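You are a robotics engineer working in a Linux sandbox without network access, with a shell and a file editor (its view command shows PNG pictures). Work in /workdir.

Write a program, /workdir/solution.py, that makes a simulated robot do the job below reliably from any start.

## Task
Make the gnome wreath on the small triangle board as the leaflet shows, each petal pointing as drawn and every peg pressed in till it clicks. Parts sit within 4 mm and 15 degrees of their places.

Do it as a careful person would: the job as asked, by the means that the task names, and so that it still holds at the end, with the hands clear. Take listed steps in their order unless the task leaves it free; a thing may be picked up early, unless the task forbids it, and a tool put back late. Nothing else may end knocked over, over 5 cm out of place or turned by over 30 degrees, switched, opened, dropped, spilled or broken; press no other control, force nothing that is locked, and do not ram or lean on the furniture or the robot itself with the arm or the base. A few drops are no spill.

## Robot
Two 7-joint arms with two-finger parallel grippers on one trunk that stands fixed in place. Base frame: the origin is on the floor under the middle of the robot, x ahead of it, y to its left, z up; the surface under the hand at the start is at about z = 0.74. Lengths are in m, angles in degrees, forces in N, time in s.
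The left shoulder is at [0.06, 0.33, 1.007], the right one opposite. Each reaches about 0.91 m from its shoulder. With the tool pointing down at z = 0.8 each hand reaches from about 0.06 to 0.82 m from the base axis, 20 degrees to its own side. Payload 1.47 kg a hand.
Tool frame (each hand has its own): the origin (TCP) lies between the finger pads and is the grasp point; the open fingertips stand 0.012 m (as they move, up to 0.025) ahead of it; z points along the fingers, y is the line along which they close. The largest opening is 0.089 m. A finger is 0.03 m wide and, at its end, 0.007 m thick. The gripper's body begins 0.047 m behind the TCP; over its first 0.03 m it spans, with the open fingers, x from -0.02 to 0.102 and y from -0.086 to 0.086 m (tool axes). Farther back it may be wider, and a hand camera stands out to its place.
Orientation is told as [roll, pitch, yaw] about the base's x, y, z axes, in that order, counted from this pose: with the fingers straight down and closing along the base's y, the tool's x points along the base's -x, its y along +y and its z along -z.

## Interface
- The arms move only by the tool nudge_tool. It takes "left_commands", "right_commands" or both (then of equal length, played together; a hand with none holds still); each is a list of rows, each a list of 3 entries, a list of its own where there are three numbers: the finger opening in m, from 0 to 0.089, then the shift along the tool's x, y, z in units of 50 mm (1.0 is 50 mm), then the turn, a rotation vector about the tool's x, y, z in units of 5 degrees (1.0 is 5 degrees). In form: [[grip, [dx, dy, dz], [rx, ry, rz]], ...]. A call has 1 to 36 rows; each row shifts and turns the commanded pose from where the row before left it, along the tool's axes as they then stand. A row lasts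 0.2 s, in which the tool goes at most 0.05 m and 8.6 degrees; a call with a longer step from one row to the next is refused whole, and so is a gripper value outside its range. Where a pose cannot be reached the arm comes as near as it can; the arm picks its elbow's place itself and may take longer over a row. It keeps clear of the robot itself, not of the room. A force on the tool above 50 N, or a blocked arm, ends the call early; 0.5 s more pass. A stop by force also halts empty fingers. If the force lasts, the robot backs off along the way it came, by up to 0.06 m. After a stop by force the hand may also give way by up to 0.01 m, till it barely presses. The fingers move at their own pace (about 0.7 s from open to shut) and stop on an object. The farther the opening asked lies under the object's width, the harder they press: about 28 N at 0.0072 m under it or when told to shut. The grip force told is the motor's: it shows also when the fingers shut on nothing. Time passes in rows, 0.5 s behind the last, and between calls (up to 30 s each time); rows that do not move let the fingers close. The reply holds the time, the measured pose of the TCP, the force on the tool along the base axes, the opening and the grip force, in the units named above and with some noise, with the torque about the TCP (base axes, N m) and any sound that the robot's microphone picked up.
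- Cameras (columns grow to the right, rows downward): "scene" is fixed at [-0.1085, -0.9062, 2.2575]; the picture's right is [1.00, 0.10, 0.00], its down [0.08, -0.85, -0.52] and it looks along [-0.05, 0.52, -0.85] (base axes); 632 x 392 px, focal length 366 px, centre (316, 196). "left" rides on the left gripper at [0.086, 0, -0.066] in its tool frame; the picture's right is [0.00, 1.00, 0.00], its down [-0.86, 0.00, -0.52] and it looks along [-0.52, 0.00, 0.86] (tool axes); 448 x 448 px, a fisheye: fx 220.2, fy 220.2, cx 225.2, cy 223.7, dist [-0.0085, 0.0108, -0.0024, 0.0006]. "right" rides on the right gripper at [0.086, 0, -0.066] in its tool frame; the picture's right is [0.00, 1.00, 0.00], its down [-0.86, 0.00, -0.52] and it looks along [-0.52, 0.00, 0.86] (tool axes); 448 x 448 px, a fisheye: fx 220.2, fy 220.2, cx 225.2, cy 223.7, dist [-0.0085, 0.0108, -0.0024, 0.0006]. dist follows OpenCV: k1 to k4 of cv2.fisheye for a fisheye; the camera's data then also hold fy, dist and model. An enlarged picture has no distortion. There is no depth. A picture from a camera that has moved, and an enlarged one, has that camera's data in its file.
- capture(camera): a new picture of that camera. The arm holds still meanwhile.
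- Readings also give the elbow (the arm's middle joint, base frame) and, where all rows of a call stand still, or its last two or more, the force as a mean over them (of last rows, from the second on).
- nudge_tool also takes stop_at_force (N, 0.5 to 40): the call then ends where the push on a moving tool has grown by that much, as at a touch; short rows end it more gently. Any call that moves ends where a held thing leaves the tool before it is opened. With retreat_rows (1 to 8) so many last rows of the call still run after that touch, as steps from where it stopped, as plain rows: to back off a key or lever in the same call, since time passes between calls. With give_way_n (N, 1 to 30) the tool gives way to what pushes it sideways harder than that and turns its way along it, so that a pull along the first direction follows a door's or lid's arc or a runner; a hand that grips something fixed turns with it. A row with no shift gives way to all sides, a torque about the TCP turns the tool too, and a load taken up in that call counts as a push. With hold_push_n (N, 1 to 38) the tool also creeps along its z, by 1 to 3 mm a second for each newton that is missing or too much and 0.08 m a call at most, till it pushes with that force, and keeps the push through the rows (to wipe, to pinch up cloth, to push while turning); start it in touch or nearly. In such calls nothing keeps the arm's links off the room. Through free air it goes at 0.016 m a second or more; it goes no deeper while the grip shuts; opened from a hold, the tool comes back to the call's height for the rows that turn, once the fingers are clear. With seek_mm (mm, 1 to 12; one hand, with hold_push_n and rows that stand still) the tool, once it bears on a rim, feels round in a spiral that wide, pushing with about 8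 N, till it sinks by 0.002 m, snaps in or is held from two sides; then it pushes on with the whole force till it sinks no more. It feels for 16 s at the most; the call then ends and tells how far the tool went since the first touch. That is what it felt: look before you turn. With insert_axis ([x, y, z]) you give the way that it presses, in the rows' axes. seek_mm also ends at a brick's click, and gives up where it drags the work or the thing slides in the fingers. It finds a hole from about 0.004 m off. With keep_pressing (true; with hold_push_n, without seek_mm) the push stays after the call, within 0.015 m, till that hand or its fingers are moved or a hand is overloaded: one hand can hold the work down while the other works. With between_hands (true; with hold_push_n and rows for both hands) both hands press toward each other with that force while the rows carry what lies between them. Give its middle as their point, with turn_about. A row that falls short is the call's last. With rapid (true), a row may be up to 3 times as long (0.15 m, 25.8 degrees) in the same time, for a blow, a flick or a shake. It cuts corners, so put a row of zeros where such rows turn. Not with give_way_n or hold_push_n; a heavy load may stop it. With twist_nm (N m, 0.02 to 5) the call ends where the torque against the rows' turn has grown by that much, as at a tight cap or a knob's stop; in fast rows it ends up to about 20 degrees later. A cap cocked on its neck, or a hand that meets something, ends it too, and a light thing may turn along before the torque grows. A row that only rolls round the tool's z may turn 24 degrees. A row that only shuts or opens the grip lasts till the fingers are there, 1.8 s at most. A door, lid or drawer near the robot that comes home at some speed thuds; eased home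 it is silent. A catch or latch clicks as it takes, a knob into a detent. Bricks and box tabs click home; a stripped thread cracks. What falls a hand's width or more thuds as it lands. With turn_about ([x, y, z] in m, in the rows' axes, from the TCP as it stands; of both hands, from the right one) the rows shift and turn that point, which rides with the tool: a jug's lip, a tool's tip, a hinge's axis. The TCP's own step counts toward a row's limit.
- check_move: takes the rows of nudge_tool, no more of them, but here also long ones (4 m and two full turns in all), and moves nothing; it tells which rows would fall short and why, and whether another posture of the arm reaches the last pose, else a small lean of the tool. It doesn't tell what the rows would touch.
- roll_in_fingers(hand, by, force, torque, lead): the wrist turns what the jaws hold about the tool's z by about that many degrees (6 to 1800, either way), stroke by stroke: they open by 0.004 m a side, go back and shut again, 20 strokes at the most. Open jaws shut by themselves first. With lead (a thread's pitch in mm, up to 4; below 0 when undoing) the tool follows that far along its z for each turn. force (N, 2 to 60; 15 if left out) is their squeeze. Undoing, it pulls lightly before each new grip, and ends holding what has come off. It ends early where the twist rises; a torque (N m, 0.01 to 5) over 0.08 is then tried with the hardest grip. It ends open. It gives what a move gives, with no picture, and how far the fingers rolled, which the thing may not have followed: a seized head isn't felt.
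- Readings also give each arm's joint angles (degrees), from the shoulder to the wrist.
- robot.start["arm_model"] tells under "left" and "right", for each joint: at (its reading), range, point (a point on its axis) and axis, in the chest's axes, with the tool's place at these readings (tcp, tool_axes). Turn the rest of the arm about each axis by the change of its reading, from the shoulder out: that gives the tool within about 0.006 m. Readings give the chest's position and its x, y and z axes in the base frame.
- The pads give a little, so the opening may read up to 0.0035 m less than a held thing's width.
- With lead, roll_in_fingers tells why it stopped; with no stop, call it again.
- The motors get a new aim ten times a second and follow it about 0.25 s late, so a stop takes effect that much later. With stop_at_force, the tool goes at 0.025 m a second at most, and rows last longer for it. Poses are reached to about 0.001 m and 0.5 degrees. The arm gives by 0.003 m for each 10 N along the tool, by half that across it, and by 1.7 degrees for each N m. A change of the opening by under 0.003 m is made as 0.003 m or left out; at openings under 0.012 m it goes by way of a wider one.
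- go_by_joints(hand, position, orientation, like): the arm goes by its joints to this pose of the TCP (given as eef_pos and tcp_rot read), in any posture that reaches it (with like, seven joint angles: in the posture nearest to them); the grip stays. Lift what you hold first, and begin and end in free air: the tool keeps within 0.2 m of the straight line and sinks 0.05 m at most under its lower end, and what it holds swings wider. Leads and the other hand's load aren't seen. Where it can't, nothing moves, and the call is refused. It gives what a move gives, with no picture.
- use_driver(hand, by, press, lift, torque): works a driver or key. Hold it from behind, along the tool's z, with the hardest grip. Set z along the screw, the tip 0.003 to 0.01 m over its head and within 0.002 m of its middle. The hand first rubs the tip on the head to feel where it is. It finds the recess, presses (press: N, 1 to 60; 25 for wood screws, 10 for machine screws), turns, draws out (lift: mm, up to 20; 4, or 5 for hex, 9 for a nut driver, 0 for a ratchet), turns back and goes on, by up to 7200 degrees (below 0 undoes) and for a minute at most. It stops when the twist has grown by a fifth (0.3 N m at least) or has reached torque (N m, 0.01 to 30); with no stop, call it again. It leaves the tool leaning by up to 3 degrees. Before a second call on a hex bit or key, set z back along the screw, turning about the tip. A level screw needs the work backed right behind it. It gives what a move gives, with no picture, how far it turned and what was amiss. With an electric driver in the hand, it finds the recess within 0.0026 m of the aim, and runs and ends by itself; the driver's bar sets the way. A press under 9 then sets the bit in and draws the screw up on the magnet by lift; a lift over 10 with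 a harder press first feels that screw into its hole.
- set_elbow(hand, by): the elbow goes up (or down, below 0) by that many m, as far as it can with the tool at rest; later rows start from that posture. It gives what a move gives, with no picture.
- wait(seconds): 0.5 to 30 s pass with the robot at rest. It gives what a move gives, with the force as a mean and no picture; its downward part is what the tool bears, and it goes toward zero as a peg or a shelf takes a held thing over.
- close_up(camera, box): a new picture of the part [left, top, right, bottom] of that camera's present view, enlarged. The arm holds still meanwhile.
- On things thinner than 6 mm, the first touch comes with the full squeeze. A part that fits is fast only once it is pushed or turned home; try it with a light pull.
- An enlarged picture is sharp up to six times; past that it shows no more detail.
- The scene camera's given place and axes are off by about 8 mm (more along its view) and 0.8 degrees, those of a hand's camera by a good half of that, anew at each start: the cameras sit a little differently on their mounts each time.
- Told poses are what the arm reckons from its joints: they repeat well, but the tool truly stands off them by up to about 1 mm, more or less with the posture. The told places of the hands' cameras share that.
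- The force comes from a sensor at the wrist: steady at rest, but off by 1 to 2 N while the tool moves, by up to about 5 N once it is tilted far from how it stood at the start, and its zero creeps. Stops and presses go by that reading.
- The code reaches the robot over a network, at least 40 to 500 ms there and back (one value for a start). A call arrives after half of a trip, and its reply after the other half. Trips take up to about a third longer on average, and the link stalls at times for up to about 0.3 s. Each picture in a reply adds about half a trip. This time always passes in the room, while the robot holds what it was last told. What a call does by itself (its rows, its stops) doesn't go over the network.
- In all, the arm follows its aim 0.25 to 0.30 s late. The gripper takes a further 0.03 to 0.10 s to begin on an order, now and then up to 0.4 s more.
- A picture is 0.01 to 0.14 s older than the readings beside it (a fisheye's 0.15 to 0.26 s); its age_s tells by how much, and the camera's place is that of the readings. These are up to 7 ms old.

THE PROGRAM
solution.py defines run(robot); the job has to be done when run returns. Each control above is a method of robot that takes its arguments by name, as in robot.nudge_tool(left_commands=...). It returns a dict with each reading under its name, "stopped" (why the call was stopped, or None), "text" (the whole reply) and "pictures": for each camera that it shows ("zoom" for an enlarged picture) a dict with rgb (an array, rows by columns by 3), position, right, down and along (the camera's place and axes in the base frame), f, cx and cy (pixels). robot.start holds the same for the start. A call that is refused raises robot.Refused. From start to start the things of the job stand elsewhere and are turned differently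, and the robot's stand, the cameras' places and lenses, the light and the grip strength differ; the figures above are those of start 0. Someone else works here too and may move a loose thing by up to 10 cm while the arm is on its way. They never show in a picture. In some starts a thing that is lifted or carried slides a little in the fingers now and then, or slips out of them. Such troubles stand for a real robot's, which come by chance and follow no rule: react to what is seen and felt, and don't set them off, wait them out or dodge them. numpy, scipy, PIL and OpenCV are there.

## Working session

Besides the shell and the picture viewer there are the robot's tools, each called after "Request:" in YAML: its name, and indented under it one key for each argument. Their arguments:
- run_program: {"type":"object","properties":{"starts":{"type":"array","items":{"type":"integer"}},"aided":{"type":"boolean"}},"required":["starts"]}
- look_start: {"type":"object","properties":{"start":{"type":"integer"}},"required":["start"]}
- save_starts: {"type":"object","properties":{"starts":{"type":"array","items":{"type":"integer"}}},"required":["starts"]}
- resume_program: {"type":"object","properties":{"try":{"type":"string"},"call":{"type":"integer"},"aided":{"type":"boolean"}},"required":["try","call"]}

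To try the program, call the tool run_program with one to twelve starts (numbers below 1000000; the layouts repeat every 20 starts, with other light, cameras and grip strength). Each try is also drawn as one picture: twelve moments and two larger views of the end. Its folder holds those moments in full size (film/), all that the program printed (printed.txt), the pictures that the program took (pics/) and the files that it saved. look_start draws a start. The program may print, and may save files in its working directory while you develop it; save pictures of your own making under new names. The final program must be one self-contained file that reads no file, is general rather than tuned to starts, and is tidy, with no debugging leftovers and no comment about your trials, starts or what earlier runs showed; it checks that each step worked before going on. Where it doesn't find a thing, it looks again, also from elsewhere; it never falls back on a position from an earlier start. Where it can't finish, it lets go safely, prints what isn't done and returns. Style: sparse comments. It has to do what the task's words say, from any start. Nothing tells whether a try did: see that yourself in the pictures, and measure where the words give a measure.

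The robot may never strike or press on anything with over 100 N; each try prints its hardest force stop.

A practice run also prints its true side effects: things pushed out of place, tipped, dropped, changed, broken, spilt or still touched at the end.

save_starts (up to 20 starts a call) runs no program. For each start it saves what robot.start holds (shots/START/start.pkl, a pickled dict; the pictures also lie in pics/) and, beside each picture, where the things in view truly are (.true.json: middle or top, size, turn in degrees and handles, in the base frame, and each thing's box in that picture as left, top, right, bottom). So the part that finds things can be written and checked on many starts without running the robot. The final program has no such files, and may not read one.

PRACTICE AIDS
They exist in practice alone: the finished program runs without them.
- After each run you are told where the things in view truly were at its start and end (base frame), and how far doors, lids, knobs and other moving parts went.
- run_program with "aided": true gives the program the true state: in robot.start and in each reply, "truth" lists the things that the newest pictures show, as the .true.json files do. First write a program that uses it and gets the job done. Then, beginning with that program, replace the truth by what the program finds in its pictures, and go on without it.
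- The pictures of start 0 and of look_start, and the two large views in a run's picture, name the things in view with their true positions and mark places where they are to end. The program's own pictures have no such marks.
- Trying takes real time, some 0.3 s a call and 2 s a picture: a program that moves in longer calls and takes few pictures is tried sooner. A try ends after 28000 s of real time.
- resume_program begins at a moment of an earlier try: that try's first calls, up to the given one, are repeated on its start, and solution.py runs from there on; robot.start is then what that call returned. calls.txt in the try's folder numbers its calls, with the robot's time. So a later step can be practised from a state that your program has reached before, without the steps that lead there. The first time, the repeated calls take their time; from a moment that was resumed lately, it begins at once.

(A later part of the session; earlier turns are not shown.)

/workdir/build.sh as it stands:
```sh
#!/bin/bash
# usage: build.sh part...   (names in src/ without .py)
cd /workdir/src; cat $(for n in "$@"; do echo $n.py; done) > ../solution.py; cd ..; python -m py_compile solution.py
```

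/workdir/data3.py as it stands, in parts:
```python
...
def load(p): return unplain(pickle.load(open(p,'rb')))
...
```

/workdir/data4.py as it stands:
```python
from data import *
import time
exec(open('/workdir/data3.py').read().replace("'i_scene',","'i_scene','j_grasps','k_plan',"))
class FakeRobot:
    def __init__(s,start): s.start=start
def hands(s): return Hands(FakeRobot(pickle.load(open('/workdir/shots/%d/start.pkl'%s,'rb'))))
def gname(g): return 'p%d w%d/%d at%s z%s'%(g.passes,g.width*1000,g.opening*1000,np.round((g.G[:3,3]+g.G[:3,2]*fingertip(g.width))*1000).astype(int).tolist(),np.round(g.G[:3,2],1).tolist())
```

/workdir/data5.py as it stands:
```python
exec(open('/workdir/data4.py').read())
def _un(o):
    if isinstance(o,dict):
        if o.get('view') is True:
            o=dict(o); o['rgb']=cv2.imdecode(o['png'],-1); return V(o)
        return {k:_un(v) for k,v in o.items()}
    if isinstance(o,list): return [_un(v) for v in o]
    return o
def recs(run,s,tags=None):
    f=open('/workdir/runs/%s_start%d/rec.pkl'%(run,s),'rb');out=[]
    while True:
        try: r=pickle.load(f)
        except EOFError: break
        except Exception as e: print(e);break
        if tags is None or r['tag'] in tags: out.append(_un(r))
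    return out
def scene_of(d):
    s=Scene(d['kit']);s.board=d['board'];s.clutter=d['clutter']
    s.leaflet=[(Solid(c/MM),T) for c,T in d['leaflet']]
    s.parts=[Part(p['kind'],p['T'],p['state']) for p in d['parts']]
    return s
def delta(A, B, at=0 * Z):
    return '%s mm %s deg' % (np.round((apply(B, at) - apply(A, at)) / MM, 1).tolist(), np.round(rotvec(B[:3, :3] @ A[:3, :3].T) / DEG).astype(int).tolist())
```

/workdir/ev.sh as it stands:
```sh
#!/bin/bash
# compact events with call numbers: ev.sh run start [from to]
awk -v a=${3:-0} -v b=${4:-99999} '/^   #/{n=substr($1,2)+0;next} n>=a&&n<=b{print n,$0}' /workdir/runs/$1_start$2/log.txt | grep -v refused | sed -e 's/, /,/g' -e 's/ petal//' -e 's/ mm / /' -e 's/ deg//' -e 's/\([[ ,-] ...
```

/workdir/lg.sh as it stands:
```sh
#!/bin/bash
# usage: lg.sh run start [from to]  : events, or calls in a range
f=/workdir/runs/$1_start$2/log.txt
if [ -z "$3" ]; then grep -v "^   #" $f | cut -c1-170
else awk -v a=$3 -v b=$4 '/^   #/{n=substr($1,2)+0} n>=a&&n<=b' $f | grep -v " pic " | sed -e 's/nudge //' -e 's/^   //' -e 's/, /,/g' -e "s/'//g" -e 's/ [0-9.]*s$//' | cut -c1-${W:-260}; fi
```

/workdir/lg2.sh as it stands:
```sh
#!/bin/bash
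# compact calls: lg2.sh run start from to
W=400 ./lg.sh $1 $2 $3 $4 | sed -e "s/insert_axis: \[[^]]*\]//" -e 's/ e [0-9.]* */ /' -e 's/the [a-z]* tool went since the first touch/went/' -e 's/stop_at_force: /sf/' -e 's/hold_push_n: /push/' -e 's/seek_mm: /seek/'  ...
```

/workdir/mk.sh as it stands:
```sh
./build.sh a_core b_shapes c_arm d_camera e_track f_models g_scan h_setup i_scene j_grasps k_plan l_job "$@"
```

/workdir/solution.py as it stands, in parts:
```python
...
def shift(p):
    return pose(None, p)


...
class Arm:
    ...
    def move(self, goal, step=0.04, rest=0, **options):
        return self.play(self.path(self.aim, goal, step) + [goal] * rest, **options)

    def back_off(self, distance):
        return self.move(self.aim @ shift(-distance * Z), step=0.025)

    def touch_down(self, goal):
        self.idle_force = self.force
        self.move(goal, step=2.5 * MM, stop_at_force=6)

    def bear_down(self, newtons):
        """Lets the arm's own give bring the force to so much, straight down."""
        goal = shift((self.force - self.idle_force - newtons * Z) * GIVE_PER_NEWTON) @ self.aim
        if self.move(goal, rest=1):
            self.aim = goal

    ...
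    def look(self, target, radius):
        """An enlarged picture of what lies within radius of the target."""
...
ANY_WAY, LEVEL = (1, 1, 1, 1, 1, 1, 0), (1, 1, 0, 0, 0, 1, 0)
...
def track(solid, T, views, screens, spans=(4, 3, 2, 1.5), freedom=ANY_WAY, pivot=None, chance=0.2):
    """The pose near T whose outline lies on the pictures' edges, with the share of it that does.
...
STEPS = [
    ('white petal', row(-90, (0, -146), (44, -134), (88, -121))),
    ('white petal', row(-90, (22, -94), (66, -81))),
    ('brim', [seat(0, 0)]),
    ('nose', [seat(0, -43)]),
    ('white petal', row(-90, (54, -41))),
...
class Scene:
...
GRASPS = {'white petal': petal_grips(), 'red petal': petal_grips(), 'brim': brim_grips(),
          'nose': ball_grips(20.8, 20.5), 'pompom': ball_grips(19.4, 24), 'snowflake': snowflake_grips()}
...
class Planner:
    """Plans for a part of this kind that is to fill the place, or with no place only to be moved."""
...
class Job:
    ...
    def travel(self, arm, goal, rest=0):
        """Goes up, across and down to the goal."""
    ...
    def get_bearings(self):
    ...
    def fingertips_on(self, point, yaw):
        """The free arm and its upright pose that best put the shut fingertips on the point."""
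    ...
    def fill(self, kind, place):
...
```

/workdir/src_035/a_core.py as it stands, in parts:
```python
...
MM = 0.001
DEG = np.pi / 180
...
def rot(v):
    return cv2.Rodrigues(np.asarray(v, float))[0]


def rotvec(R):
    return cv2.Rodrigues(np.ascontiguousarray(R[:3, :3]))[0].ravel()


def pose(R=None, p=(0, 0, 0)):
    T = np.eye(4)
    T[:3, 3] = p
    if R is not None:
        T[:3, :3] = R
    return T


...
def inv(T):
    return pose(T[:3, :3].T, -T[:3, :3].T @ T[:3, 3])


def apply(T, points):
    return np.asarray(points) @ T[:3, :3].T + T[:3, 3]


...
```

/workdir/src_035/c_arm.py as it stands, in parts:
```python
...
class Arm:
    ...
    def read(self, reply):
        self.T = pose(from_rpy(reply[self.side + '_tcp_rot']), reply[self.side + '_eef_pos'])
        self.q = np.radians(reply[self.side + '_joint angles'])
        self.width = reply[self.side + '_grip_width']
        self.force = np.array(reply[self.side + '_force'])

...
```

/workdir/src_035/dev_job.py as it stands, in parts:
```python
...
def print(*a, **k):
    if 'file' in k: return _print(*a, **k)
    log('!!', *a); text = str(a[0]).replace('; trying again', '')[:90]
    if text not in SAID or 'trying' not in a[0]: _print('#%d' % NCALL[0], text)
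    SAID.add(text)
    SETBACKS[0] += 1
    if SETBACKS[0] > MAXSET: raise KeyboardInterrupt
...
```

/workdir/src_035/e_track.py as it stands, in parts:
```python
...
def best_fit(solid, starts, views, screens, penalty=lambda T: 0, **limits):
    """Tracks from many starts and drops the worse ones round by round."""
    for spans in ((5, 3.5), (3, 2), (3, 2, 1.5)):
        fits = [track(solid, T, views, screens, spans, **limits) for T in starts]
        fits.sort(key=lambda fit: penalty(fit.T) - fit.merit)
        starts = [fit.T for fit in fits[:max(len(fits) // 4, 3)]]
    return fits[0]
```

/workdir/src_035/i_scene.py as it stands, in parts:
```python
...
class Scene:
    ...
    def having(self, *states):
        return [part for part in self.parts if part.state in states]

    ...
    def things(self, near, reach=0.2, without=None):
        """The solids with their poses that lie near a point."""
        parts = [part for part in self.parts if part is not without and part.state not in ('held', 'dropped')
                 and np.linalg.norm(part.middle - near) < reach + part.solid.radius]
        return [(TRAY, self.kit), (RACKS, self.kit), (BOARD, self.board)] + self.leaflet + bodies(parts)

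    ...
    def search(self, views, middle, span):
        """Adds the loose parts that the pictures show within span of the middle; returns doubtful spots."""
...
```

```bash
cd /workdir; export OMP_NUM_THREADS=1 OPENBLAS_NUM_THREADS=1
cat > t63.py <<'E'
# yaw of the seated petals in the dev 'final' views, with how they were pressed
exec(open('data5.py').read())
import sys,re,glob
for d in sys.argv[1:]:
    f=open('runs/%s/rec.pkl'%d,'rb');R=None
    while True:
        try: r=pickle.load(f)
        except Exception: break
        if r['tag']=='final': R=r
    if R is None: continue
    r=_un(R);sc=scene_of(r['scene']);vs=r['views'];log=open('runs/%s/log.txt'%d).read().split('=== FILL')[1:];out=[]
    for p in sc.having('placed'):
        if 'petal' not in p.kind: continue
        xy=apply(inv(sc.board),p.T[:3,3])[:2]/MM
        fit=best_fit(p.solid,[p.T@pose(rot(Z*a*DEG)) for a in (-6,0,6)],vs,sc.things(p.middle,.1,p),freedom=(.02,.02,0,0,0,1,0),pivot=p.T[:3,3])
        yaw=rotvec(inv(p.T)@fit.T)[2]/DEG
        L=[l for l in log if np.allclose(eval(re.search(r'\[.*\]',l).group())[:2],xy,atol=1) and 'petal' in l[:16]][-1]
        t=re.findall(r'TAMP.*\n(?:   #.*\n)*LAST \S+ (\[.*?\]) mm \[.*, (\S+)\] deg',L)
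        if abs(yaw)>2.5 or t: out.append('%d,%d:%+.0f%s'%(*xy.round(),yaw,'(t%s)'%t[-1][1] if t else '')+('?' if fit.score<.3 else ''))
    print(d[:3],d[9:],' '.join(out),flush=True)
E
(timeout 560 python3 t63.py $(cd runs; ls -d 035_* 031_start6[0-5]) > tmp/o0.txt 2>&1 & timeout 560 python3 t63.py $(cd runs; ls -d 034_* 031_start6[6-9] 031_start7*) > tmp/o1.txt 2>&1; wait); cat tmp/o0.txt tmp/o1.txt; ./lg2.sh 035 92 $(./ev.sh 035 92 | awk '/FILL red \[46/{print $1+15, $1+40}') | grep -v pic | cut -c1-120
```

```text
031 60 -46,35:-2(t-3) 0,35:-2(t-3) 46,35:-2(t-3)
031 62 46,35:-1(t-1) 0,35:-3(t-3) -46,35:-4(t-5)
031 63 46,35:-3(t-5) -23,75:+0(t0) 0,35:-1(t-3) -46,35:-2(t-1)
031 65 -46,35:-3(t-3) 46,35:-3(t-4) 0,35:-2(t-2) 0,-146:+3
035 81 -46,35:-0(t-2) 46,35:-1(t-2) 0,35:+0(t1)
035 82 46,35:-3(t-4) 0,35:-0(t0) -46,35:-1(t-1)
035 84 46,35:-0(t-1) 0,35:-0(t-2) -23,75:-3?
035 85 -46,35:-3(t-4) 46,35:-3(t-4) 0,35:-2(t-2) -23,75:-4
035 87 -54,-41:+3 -44,-134:-3 46,35:-4(t-4) 0,35:-3(t-4) 0,-146:+4 -46,35:+9
035 88 -46,35:-1(t-2) -23,75:-3?
035 90 -46,35:+1(t0) 0,35:-2(t-2)
035 92 -22,-94:-0(t0) -46,35:-1(t-4) 46,35:-7(t-8) 0,35:-2(t-3) 23,75:-3
035 96 -46,35:-1(t-1) 46,35:-2(t-3) 0,35:-2(t-2)
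035 98 -46,35:-1(t-1) 46,35:-2(t-2) 0,35:-2(t-3)
031 66 -46,35:+0(t-1) 46,35:-1(t-1) -23,75:-3? 0,35:-1(t-4)
031 67 46,35:-6(t-6) 0,35:-0(t0) 23,75:-3? 88,-121:+5 44,-134:+3 -46,35:+2(t-1) 66,-81:+3 -23,75:-3?
031 68 -66,-81:-8? 88,-121:+7? 44,-134:+8? 66,-81:-7? 54,-41:-5? 22,-94:+3? -46,35:-6(t-4)? 46,35:-9(t-3)? 23,75:+4? -23,75:+10? 0,35:-0(t-3)? -44,-134:-8? 0,-146:+7? -22,-94:-6?
031 70 -46,35:-3(t-4) 46,35:-1(t-4) 0,35:-2(t-4)
031 77 46,35:-3(t-6) -23,75:-3? 0,35:-5(t-5) -88,-121:-3 -46,35:-1(t-2)
031 78 -46,35:-2(t-3) 46,35:-2(t-4) 0,35:+1(t0)
034 61 
034 64 -46,35:-2(t-2) 46,35:-3(t-4) 0,35:-5(t-6)
034 69 46,35:-3(t-5) 0,35:-3(t-4) -46,35:-4(t-4)
034 71 46,35:-10(t-5) 0,35:-1(t-4) -46,35:+1(t0)
034 72 -46,35:-3(t-4) 46,35:-0(t-1) 0,35:-4(t-3)
034 73 -46,35:-4(t-6) 0,35:-0(t-3) 46,35:-1(t-1)
034 74 -46,35:+1(t0) 46,35:-1(t-1) 0,35:-3(t-4) -23,75:-3
034 75 -46,35:-2(t-4) 46,35:-7(t-7) 0,35:-2(t-4) 23,75:-3
034 76 -46,35:-1(t-2) 46,35:-4(t-5) 0,35:-2(t-3)
034 79 -23,75:-3? 46,35:-1(t-1) -46,35:-0(t0)
#707 1440.8 l 10  [.5,.1164,.8821] [55.0,3.8,177.2] F [1.3,-1.8,-.5] w.018  
#709 1445.4 r 14  [.3596,-.5402,1.0497] [.0,-.2,-90.0] F [-.4,.1,-.6] w.0884  
INSPECT 0.72 w20.3 [-2.4,.1,.4] mm [0,-4,0] deg
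PRESS left tilt 3 goal [.487  0.0844 0.7931]
#710 1450.9 l 20  [.4868,.0844,.8727] [-.2,3.9,89.3] F [-.1,.9,-.4] w.018  
BOARD 0.88 [.4,-.1,-.0] mm [0,0,0] deg
#712 1452.6 l 2  [.4876,.0847,.8226] [.0,3.9,89.4] F [-.3,.7,.0] w.0216  
#713 1455.7 l 12 {sf6} [.4881,.0846,.7944] [-.1,3.9,89.3] F [-.9,.5,3.0] w.0223  
#714 1456.8 l 2  [.4892,.0851,.7923] [-.2,3.8,89.4] F [-1.8,2.6,7.3] w.0209  
#715 1458.0 l 2  [.4892,.085,.7924] [.0,3.7,89.3] F [-1.5,1.1,2.5] w.0209  
#716 1459.5 l 3  [.4891,.0858,.7915] [.0,3.7,89.3] F [.0,.8,.1] w.0356  
#717 1460.9 l 3  [.4888,.0896,.8511] [-.1,3.7,89.4] F [.2,.8,-.6] w.0356  
TAMP red petal
#718 1465.2 l 18  [.4893,.0824,.8693] [-.1,.0,179.5] F [-.1,.9,.0] w.0  
LAST 0.61 [-3.8,.5,.0] mm [0,0,-8] deg
#720 1466.7 l 2  [.4845,.083,.8334] [.1,.1,171.6] F [-.5,1.2,-.7] w.0  
#721 1469.5 l 10 {sf6} [.4857,.0817,.8112] [.3,.2,171.6] F [-1.0,.5,4.1] w.0  
#722 1470.7 l 2  [.4863,.0812,.811] [.4,.3,171.7] F [-2.7,1.5,11.5] w.0  
#723 1471.8 l 2  [.4858,.0811,.81] [.4,.2,171.7] F [-7.1,4.1,20.2] w.0  {heard: snap}  
#724 1473.1 l 2  [.4858,.081,.8101] [.2,.1,171.7] F [-1.4,1.2,2.9] w.0  
#725 1474.3 l 2  [.4858,.0813,.8597] [.3,.3,171.7] F [-.1,.7,-.1] w.0  
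=== FILL red petal [-46.0,35.0,.0]
PICK red petal racked [.321 0.422 0.782] left p0 w25/42 at[2,0,6] z[.0,.0,-1.0] tilt 0 skew 0
#726 1479.0 l 16  [.3183,.3868,.8624] [-.1,.0,89.5] F [.0,1.0,-.3] w.0416  
LAST 0.72 [.5,.4,-.0] mm [0,0,0] deg
#728 1480.5 l 2  [.319,.3865,.8235] [.0,.0,89.5] F [.0,.9,.0] w.0416  
#729 1482.4 l 6 {sf8} [.3206,.3868,.7931] [-.1,.1,89.5] F [-.1,1.0,.1] w.0416  
#730 1484.0 l 3  [.321,.3875,.7938] [-.1,-.1,89.5] F [-.7,3.3,.8] w.0209  
#731 1485.9 l 6 {sf12} [.3205,.3876,.8188] [-.1,.1,89.6] F [-.2,.8,-.3] w.0209  
#732 1487.9 l 6 {sf12} [.3206,.3874,.8438] [-.1,.1,89.5] F [-.2,1.2,-.3] w.0209  
```

```bash
cd /workdir
cat > src/dev_twist.py <<'E'


def yaw_of(job, arm, part):
    view = arm.look(part.middle, part.solid.radius + 0.02)
    fit = track(part.solid, part.T, [view], job.scene.things(part.middle, 0.1, part), (6, 4, 3, 2, 1.5), freedom=LEVEL)
    return '%.1f (%.2f)' % (rotvec(inv(part.T) @ fit.T)[2] / DEG, fit.score)

def twist_test(job, part, newtons, turn, then_click=False):
    arm, tool = job.fingertips_on(apply(part.T, [0, 0, 0.0226]), np.arctan2(part.T[1, 1], part.T[0, 1]))
    job.travel(arm, shift(0.06 * Z) @ tool, rest=2)
    before = yaw_of(job, arm, part)
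    arm.move(shift(0.025 * Z) @ tool, step=0.025)
    arm.touch_down(shift(-3 * MM * Z) @ tool)
    if newtons: arm.bear_down(newtons)
    F = arm.force - arm.idle_force
    arm.move(arm.aim @ pose(rot(-Z * turn * DEG)), rest=1)
    if then_click:
        for n in (14, 22, 30): arm.bear_down(n)
        arm.move(arm.T, rest=1)
    arm.back_off(0.05)
    job.travel(arm, shift(0.06 * Z) @ tool, rest=2)
    _print('twist', newtons, turn, then_click, 'F', F.round(1), 'before', before, 'after', yaw_of(job, arm, part), 'clicks', job.hands.clicks, job.hands.caught)

def build(job):
    job.get_bearings()
    job.scene.parts = job.scene.having('racked') + job.scene.having('loose')
    _wanting = Scene.wanting
    Scene.wanting = lambda s: []
    Planner.rank = lambda self, part, parts: 0 if part.state == 'racked' else 50
    reds = STEPS[6][1]
    job.fill('red petal', reds[0])
    part = job.scene.having('placed')[-1]
    twist_test(job, part, 0, 10)
    twist_test(job, part, 12, 10)
    twist_test(job, part, 12, -10)
    GRASPS['red petal'] = [g for g in GRASPS['red petal'] if not g.firm]
    def tamp(self, part):
        clicks = self.hands.clicks
        twist_test(self, part, 0, 8)
        twist_test(self, part, 0, -8)
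        twist_test(self, part, 0, 8, True)
        return self.hands.clicks > clicks
    Job.tamp = tamp
    job.fill('red petal', reds[1])
Job.build = build
Job.wind_up = _wind
E
./mk.sh dev_log dev_job dev_twist
```

```text
(no output)
```

Request:
run_program:
  starts: [81,88]
  aided: true

```text
start 81: the program ran to its end; ended at 389 s after 208 calls; force stops 0; side effects: none; picture: runs/037_start81/film.png
truly, at the start (base frame, m): white peg petal middle [0.355, -0.3, 0.782], turned -90.0 degrees; white peg petal middle [0.409, -0.3, 0.782], turned -90.0 degrees; white peg petal middle [0.463, -0.3, 0.782], turned -90.0 degrees; white peg petal middle [0.517, -0.3, 0.782], turned -90.0 degrees; white peg petal middle [0.571, -0.3, 0.782], turned -90.0 degrees; white peg petal middle [0.694, -0.328, 0.743], turned -39.0 degrees; white peg petal middle [0.382, -0.407, 0.782], turned -90.0 degrees; white peg petal middle [0.436, -0.407, 0.782], turned -90.0 degrees; white peg petal middle [0.49, -0.407, 0.782], turned -90.0 degrees; white peg petal middle [0.544, -0.407, 0.782], turned -90.0 degrees; white peg petal middle [0.598, -0.407, 0.782], turned -90.0 degrees; red peg petal middle [0.37, 0.37, 0.782], turned -90.0 degrees; red peg petal middle [0.43, 0.37, 0.782], turned -90.0 degrees; red peg petal middle [0.49, 0.37, 0.782], turned -90.0 degrees; red peg petal middle [0.55, 0.37, 0.782], turned -90.0 degrees; red peg petal middle [0.61, 0.37, 0.782], turned -90.0 degrees
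truly, at the end (base frame, m): white peg petal middle [0.355, -0.3, 0.782], turned -90.0 degrees; white peg petal middle [0.409, -0.3, 0.782], turned -90.0 degrees; white peg petal middle [0.463, -0.3, 0.782], turned -90.0 degrees; white peg petal middle [0.517, -0.3, 0.782], turned -90.0 degrees; white peg petal middle [0.571, -0.3, 0.782], turned -90.0 degrees; white peg petal middle [0.694, -0.328, 0.743], turned -39.0 degrees; white peg petal middle [0.382, -0.407, 0.782], turned -90.0 degrees; white peg petal middle [0.436, -0.407, 0.782], turned -90.0 degrees; white peg petal middle [0.49, -0.407, 0.782], turned -90.0 degrees; white peg petal middle [0.544, -0.407, 0.782], turned -90.0 degrees; white peg petal middle [0.598, -0.407, 0.782], turned -90.0 degrees; red peg petal middle [0.37, 0.37, 0.782], turned -90.0 degrees; red peg petal middle [0.43, 0.37, 0.782], turned -90.0 degrees; red peg petal middle [0.491, 0.07, 0.781], turned -91.0 degrees; red peg petal middle [0.533, 0.07, 0.781], turned -85.0 degrees; red peg petal middle [0.61, 0.37, 0.782], turned -90.0 degrees
twist 0 10 False F [-0.2  0.2  0.1] before 0.7 (0.59) after 0.2 (0.62) clicks 1 1
twist 12 10 False F [-3.2  2.8 10.2] before 0.7 (0.60) after 0.8 (0.60) clicks 1 1
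twist 12 -10 False F [-3.2  2.9 10.2] before 0.6 (0.61) after 0.9 (0.59) clicks 1 1
twist 0 8 False F [ 0.  -0.1  0.7] before -5.2 (0.66) after 1.7 (0.55) clicks 1 1
twist 0 -8 False F [-0.3 -0.2  0.8] before -0.9 (0.58) after -5.5 (0.61) clicks 1 1
twist 0 8 True F [ 0.  -0.8  5.5] before -5.4 (0.64) after 2.8 (0.62) clicks 2 2
#208 Not pressed in: 5 x white petal, 4 x white petal, 1 x brim, 1 x nose, 2 x white petal, 2 x

start 88: the program ran to its end; ended at 329 s after 179 calls; force stops 0; side effects: none; picture: runs/037_start88/film.png
truly, at the start (base frame, m): white peg petal middle [0.291, -0.3, 0.768], turned -77.0 degrees; white peg petal middle [0.359, -0.35, 0.782], turned -90.0 degrees; white peg petal middle [0.413, -0.35, 0.782], turned -90.0 degrees; white peg petal middle [0.467, -0.35, 0.782], turned -90.0 degrees; white peg petal middle [0.521, -0.35, 0.782], turned -90.0 degrees; white peg petal middle [0.575, -0.35, 0.782], turned -90.0 degrees; white peg petal middle [0.332, -0.457, 0.782], turned -90.0 degrees; white peg petal middle [0.386, -0.457, 0.782], turned -90.0 degrees; white peg petal middle [0.475, -0.257, 0.768], turned -7.0 degrees; white peg petal middle [0.494, -0.457, 0.782], turned -90.0 degrees; white peg petal middle [0.583, -0.454, 0.771], turned -8.0 degrees; red peg petal middle [0.32, 0.32, 0.782], turned -90.0 degrees; red peg petal middle [0.38, 0.32, 0.782], turned -90.0 degrees; red peg petal middle [0.44, 0.32, 0.782], turned -90.0 degrees; red peg petal middle [0.5, 0.32, 0.782], turned -90.0 degrees; red peg petal middle [0.56, 0.32, 0.782], turned -90.0 degrees
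truly, at the end (base frame, m): white peg petal middle [0.291, -0.3, 0.768], turned -77.0 degrees; white peg petal middle [0.359, -0.35, 0.782], turned -90.0 degrees; white peg petal middle [0.413, -0.35, 0.782], turned -90.0 degrees; white peg petal middle [0.467, -0.35, 0.782], turned -90.0 degrees; white peg petal middle [0.521, -0.35, 0.782], turned -90.0 degrees; white peg petal middle [0.575, -0.35, 0.782], turned -90.0 degrees; white peg petal middle [0.332, -0.457, 0.782], turned -90.0 degrees; white peg petal middle [0.386, -0.457, 0.782], turned -90.0 degrees; white peg petal middle [0.475, -0.257, 0.768], turned -7.0 degrees; white peg petal middle [0.494, -0.457, 0.782], turned -90.0 degrees; white peg petal middle [0.583, -0.454, 0.771], turned -8.0 degrees; red peg petal middle [0.32, 0.32, 0.782], turned -90.0 degrees; red peg petal middle [0.38, 0.32, 0.782], turned -90.0 degrees; red peg petal middle [0.486, 0.02, 0.781], turned -91.0 degrees; red peg petal middle [0.5, 0.32, 0.782], turned -90.0 degrees; red peg petal middle [0.44, 0.02, 0.781], turned -90.0 degrees
twist 0 10 False F [-0.2  0.3  0.5] before 1.6 (0.61) after 1.7 (0.60) clicks 1 1
twist 12 10 False F [-4.5  4.4 11.6] before 1.5 (0.62) after 1.4 (0.63) clicks 1 1
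twist 12 -10 False F [-4.3  4.  11.6] before 1.4 (0.61) after 1.5 (0.60) clicks 1 1
#179 Not pressed in: 5 x white petal, 4 x white petal, 1 x brim, 1 x nose, 2 x white petal, 2 x
```

```bash
cd /workdir; cat > t64.py <<'E'
import re,glob,numpy as np
rows=[]
for f in sorted(glob.glob('runs/03[145]_*/log.txt')):
    for L in open(f).read().split('=== FILL')[1:]:
        if 'petal' not in L[:16]: continue
        ev=[l for l in L.split('\n') if re.match('PICK|HANDOVER|INSPECT|PRESS',l)]
        if not any(e.startswith('PRESS') for e in ev): continue
        k=max(i for i,e in enumerate(ev) if e.startswith('PRESS'));j=max(i for i,e in enumerate(ev[:k]) if e[:2] in('PI','HA'))
        ins=[e for e in ev[j:k] if e.startswith('INS')]
        d=np.array([eval(re.findall(r'\[.*?\]',e)[1]) for e in ins]).sum(0)
        g=re.search(r'w\d+/\d+ at\[.*?\] z\[.*?\]',ev[j]).group().replace(' ','');w=ins[-1].split()[1:3]
        how='HO' if ev[j][0]=='H' else 'rack' if 'racked' in ev[j] else 'loose'
        rows.append((f[5:8]+f[14:16],L.split('\n')[0][-22:].strip(),how,g,w,d,'TAMP' in L))
import collections
print(len(rows),collections.Counter((r[2],r[3][:3],r[6]) for r in rows))
for r in rows:
    if abs(r[5][0])>1 or abs(r[5][2])>1: print(*r)
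print(collections.Counter(r[3] for r in rows if r[2]=='loose'))
E
python3 t64.py
```

```text
473 Counter({('rack', 'w17', False): 268, ('HO', 'w17', False): 99, ('rack', 'w25', True): 72, ('loose', 'w17', False): 17, ('HO', 'w25', True): 8, ('rack', 'w25', False): 5, ('rack', 'w17', True): 2, ('loose', 'w25', True): 1, ('loose', 'w25', False): 1})
03162 tal [54.0, -41.0, 0.0] rack w17/34at[-5,0,6]z[0.0,0.0,-1.0] ['0.60', 'w13.7'] [-2  0  1] False
03162 al [-54.0, -41.0, 0.0] rack w17/34at[-5,0,6]z[0.0,0.0,-1.0] ['0.60', 'w12.9'] [-3  1  1] False
03162 etal [23.0, 75.0, 0.0] HO w17/34at[-5,0,6]z[0.0,0.0,-1.0] ['0.67', 'w13.7'] [ 5  4 -1] False
03167 al [88.0, -121.0, 0.0] HO w17/34at[-5,0,6]z[0.0,0.0,-1.0] ['0.57', 'w12.9'] [-1  0  5] False
03167 tal [66.0, -81.0, 0.0] HO w17/34at[-5,0,6]z[0.0,0.0,-1.0] ['0.56', 'w12.9'] [-1  1  5] False
03167 tal [54.0, -41.0, 0.0] rack w17/34at[-5,0,6]z[0.0,0.0,-1.0] ['0.59', 'w13.2'] [-4  0  0] False
03168 tal [54.0, -41.0, 0.0] rack w17/34at[-5,0,6]z[0.0,0.0,-1.0] ['0.63', 'w14.4'] [ 2 -3  3] False
03168 al [-54.0, -41.0, 0.0] rack w17/34at[-5,0,6]z[0.0,0.0,-1.0] ['0.63', 'w14.1'] [ 2 -1  3] False
03461 tal [0.0, -146.0, 0.0] loose w17/27at[-5,0,6]z[0.0,0.0,-1.0] ['0.58', 'w15.7'] [ 9  2 -2] False
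03461 al [44.0, -134.0, 0.0] loose w17/27at[-5,0,6]z[0.0,0.0,-1.0] ['0.63', 'w14.7'] [-13   4   2] False
03587 tal [0.0, -146.0, 0.0] HO w17/34at[-5,0,6]z[0.0,0.0,-1.0] ['0.68', 'w15.6'] [-6  7  3] False
03587 al [-54.0, -41.0, 0.0] rack w17/34at[-5,0,6]z[0.0,0.0,-1.0] ['0.57', 'w14.4'] [ 2 -1  3] False
03587 tal [-46.0, 35.0, 0.0] loose w25/42at[2,0,6]z[0.0,0.0,-1.0] ['0.59', 'w21.6'] [-27  -9   3] False
03598 al [-54.0, -41.0, 0.0] HO w17/34at[-5,0,6]z[0.0,0.0,-1.0] ['0.61', 'w12.8'] [-3  0  1] False
Counter({'w17/34at[-5,0,6]z[0.0,0.0,-1.0]': 13, 'w17/27at[-5,0,6]z[0.0,0.0,-1.0]': 3, 'w25/42at[2,0,6]z[0.0,0.0,-1.0]': 2, 'w17/34at[-2,0,6]z[0.3,0.0,-0.9]': 1})
```

```bash
cd /workdir && cp sol_036.py solution.py && ls && wc -l src/* solution.py && cat mk.sh
```

```text
__pycache__
ba0.py
ba1.py
ba2.py
base.py
build.sh
cal0.pkl
cal_all.py
cals.pkl
cals2.pkl
clouds.pkl
data.py
data2.py
data3.py
data4.py
data5.py
e1.py
ed.py
ev.sh
fin.py
fit4.py
fitdims.py
fitkit.py
fitparts.py
gj.py
gj2.py
hold1.py
hold2.py
kit0.py
lg.sh
lg2.sh
mk.sh
mont.py
mos.py
mosaic.py
p1.py
p2.py
p3.py
p30.py
p4.py
p5.py
pics
pl1.py
pl2.py
ps.py
rect.py
runs
se1.py
se2.py
se3.py
shots
show_kit.py
sl.py
sol_024.py
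sol_028.py
sol_031.py
sol_034.py
sol_035.py
sol_036.py
solution.py
src
src_019
src_024
src_028
src_031
src_034
src_035
st0.py
st1.py
st2.py
st3.py
start0
stitch.py
t1.py
t10.py
t11.py
t12.py
t13.py
t14.py
t15.py
t16.py
t17.py
t18.py
t19.py
t2.py
t20.py
t21.py
t22.py
t23.py
t24.py
t3.py
t30.py
t31.py
t32.py
t33.py
t34.py
t35.py
t36.py
t37.py
t38.py
t39.py
t4.py
t40.py
t41.py
t42.py
t43.py
t44.py
t45.py
t46.py
t47.py
t48.py
t49.py
t5.py
t50.py
t51.py
t52.py
t53.py
t54.py
t55.py
t56.py
t57.py
t58.py
t59.py
t6.py
t60.py
t61.py
t62.py
t63.py
t64.py
t7.py
t8.py
t9.py
tints.py
tmp
   107 src/a_core.py
   121 src/b_shapes.py
   284 src/c_arm.py
   110 src/d_camera.py
    31 src/dev_collect.py
    47 src/dev_collect2.py
    16 src/dev_collect3.py
    12 src/dev_drag.py
    41 src/dev_ho.py
    79 src/dev_job.py
    35 src/dev_log.py
     7 src/dev_r68.py
    31 src/dev_resume.py
     3 src/dev_special.py
     3 src/dev_tab.py
    46 src/dev_twist.py
    84 src/e_track.py
   123 src/f_models.py
   161 src/g_scan.py
    71 src/h_setup.py
   282 src/i_scene.py
    89 src/j_grasps.py
   243 src/k_plan.py
   490 src/l_job.py
  2165 solution.py
  4681 total
./build.sh a_core b_shapes c_arm d_camera e_track f_models g_scan h_setup i_scene j_grasps k_plan l_job "$@"
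```

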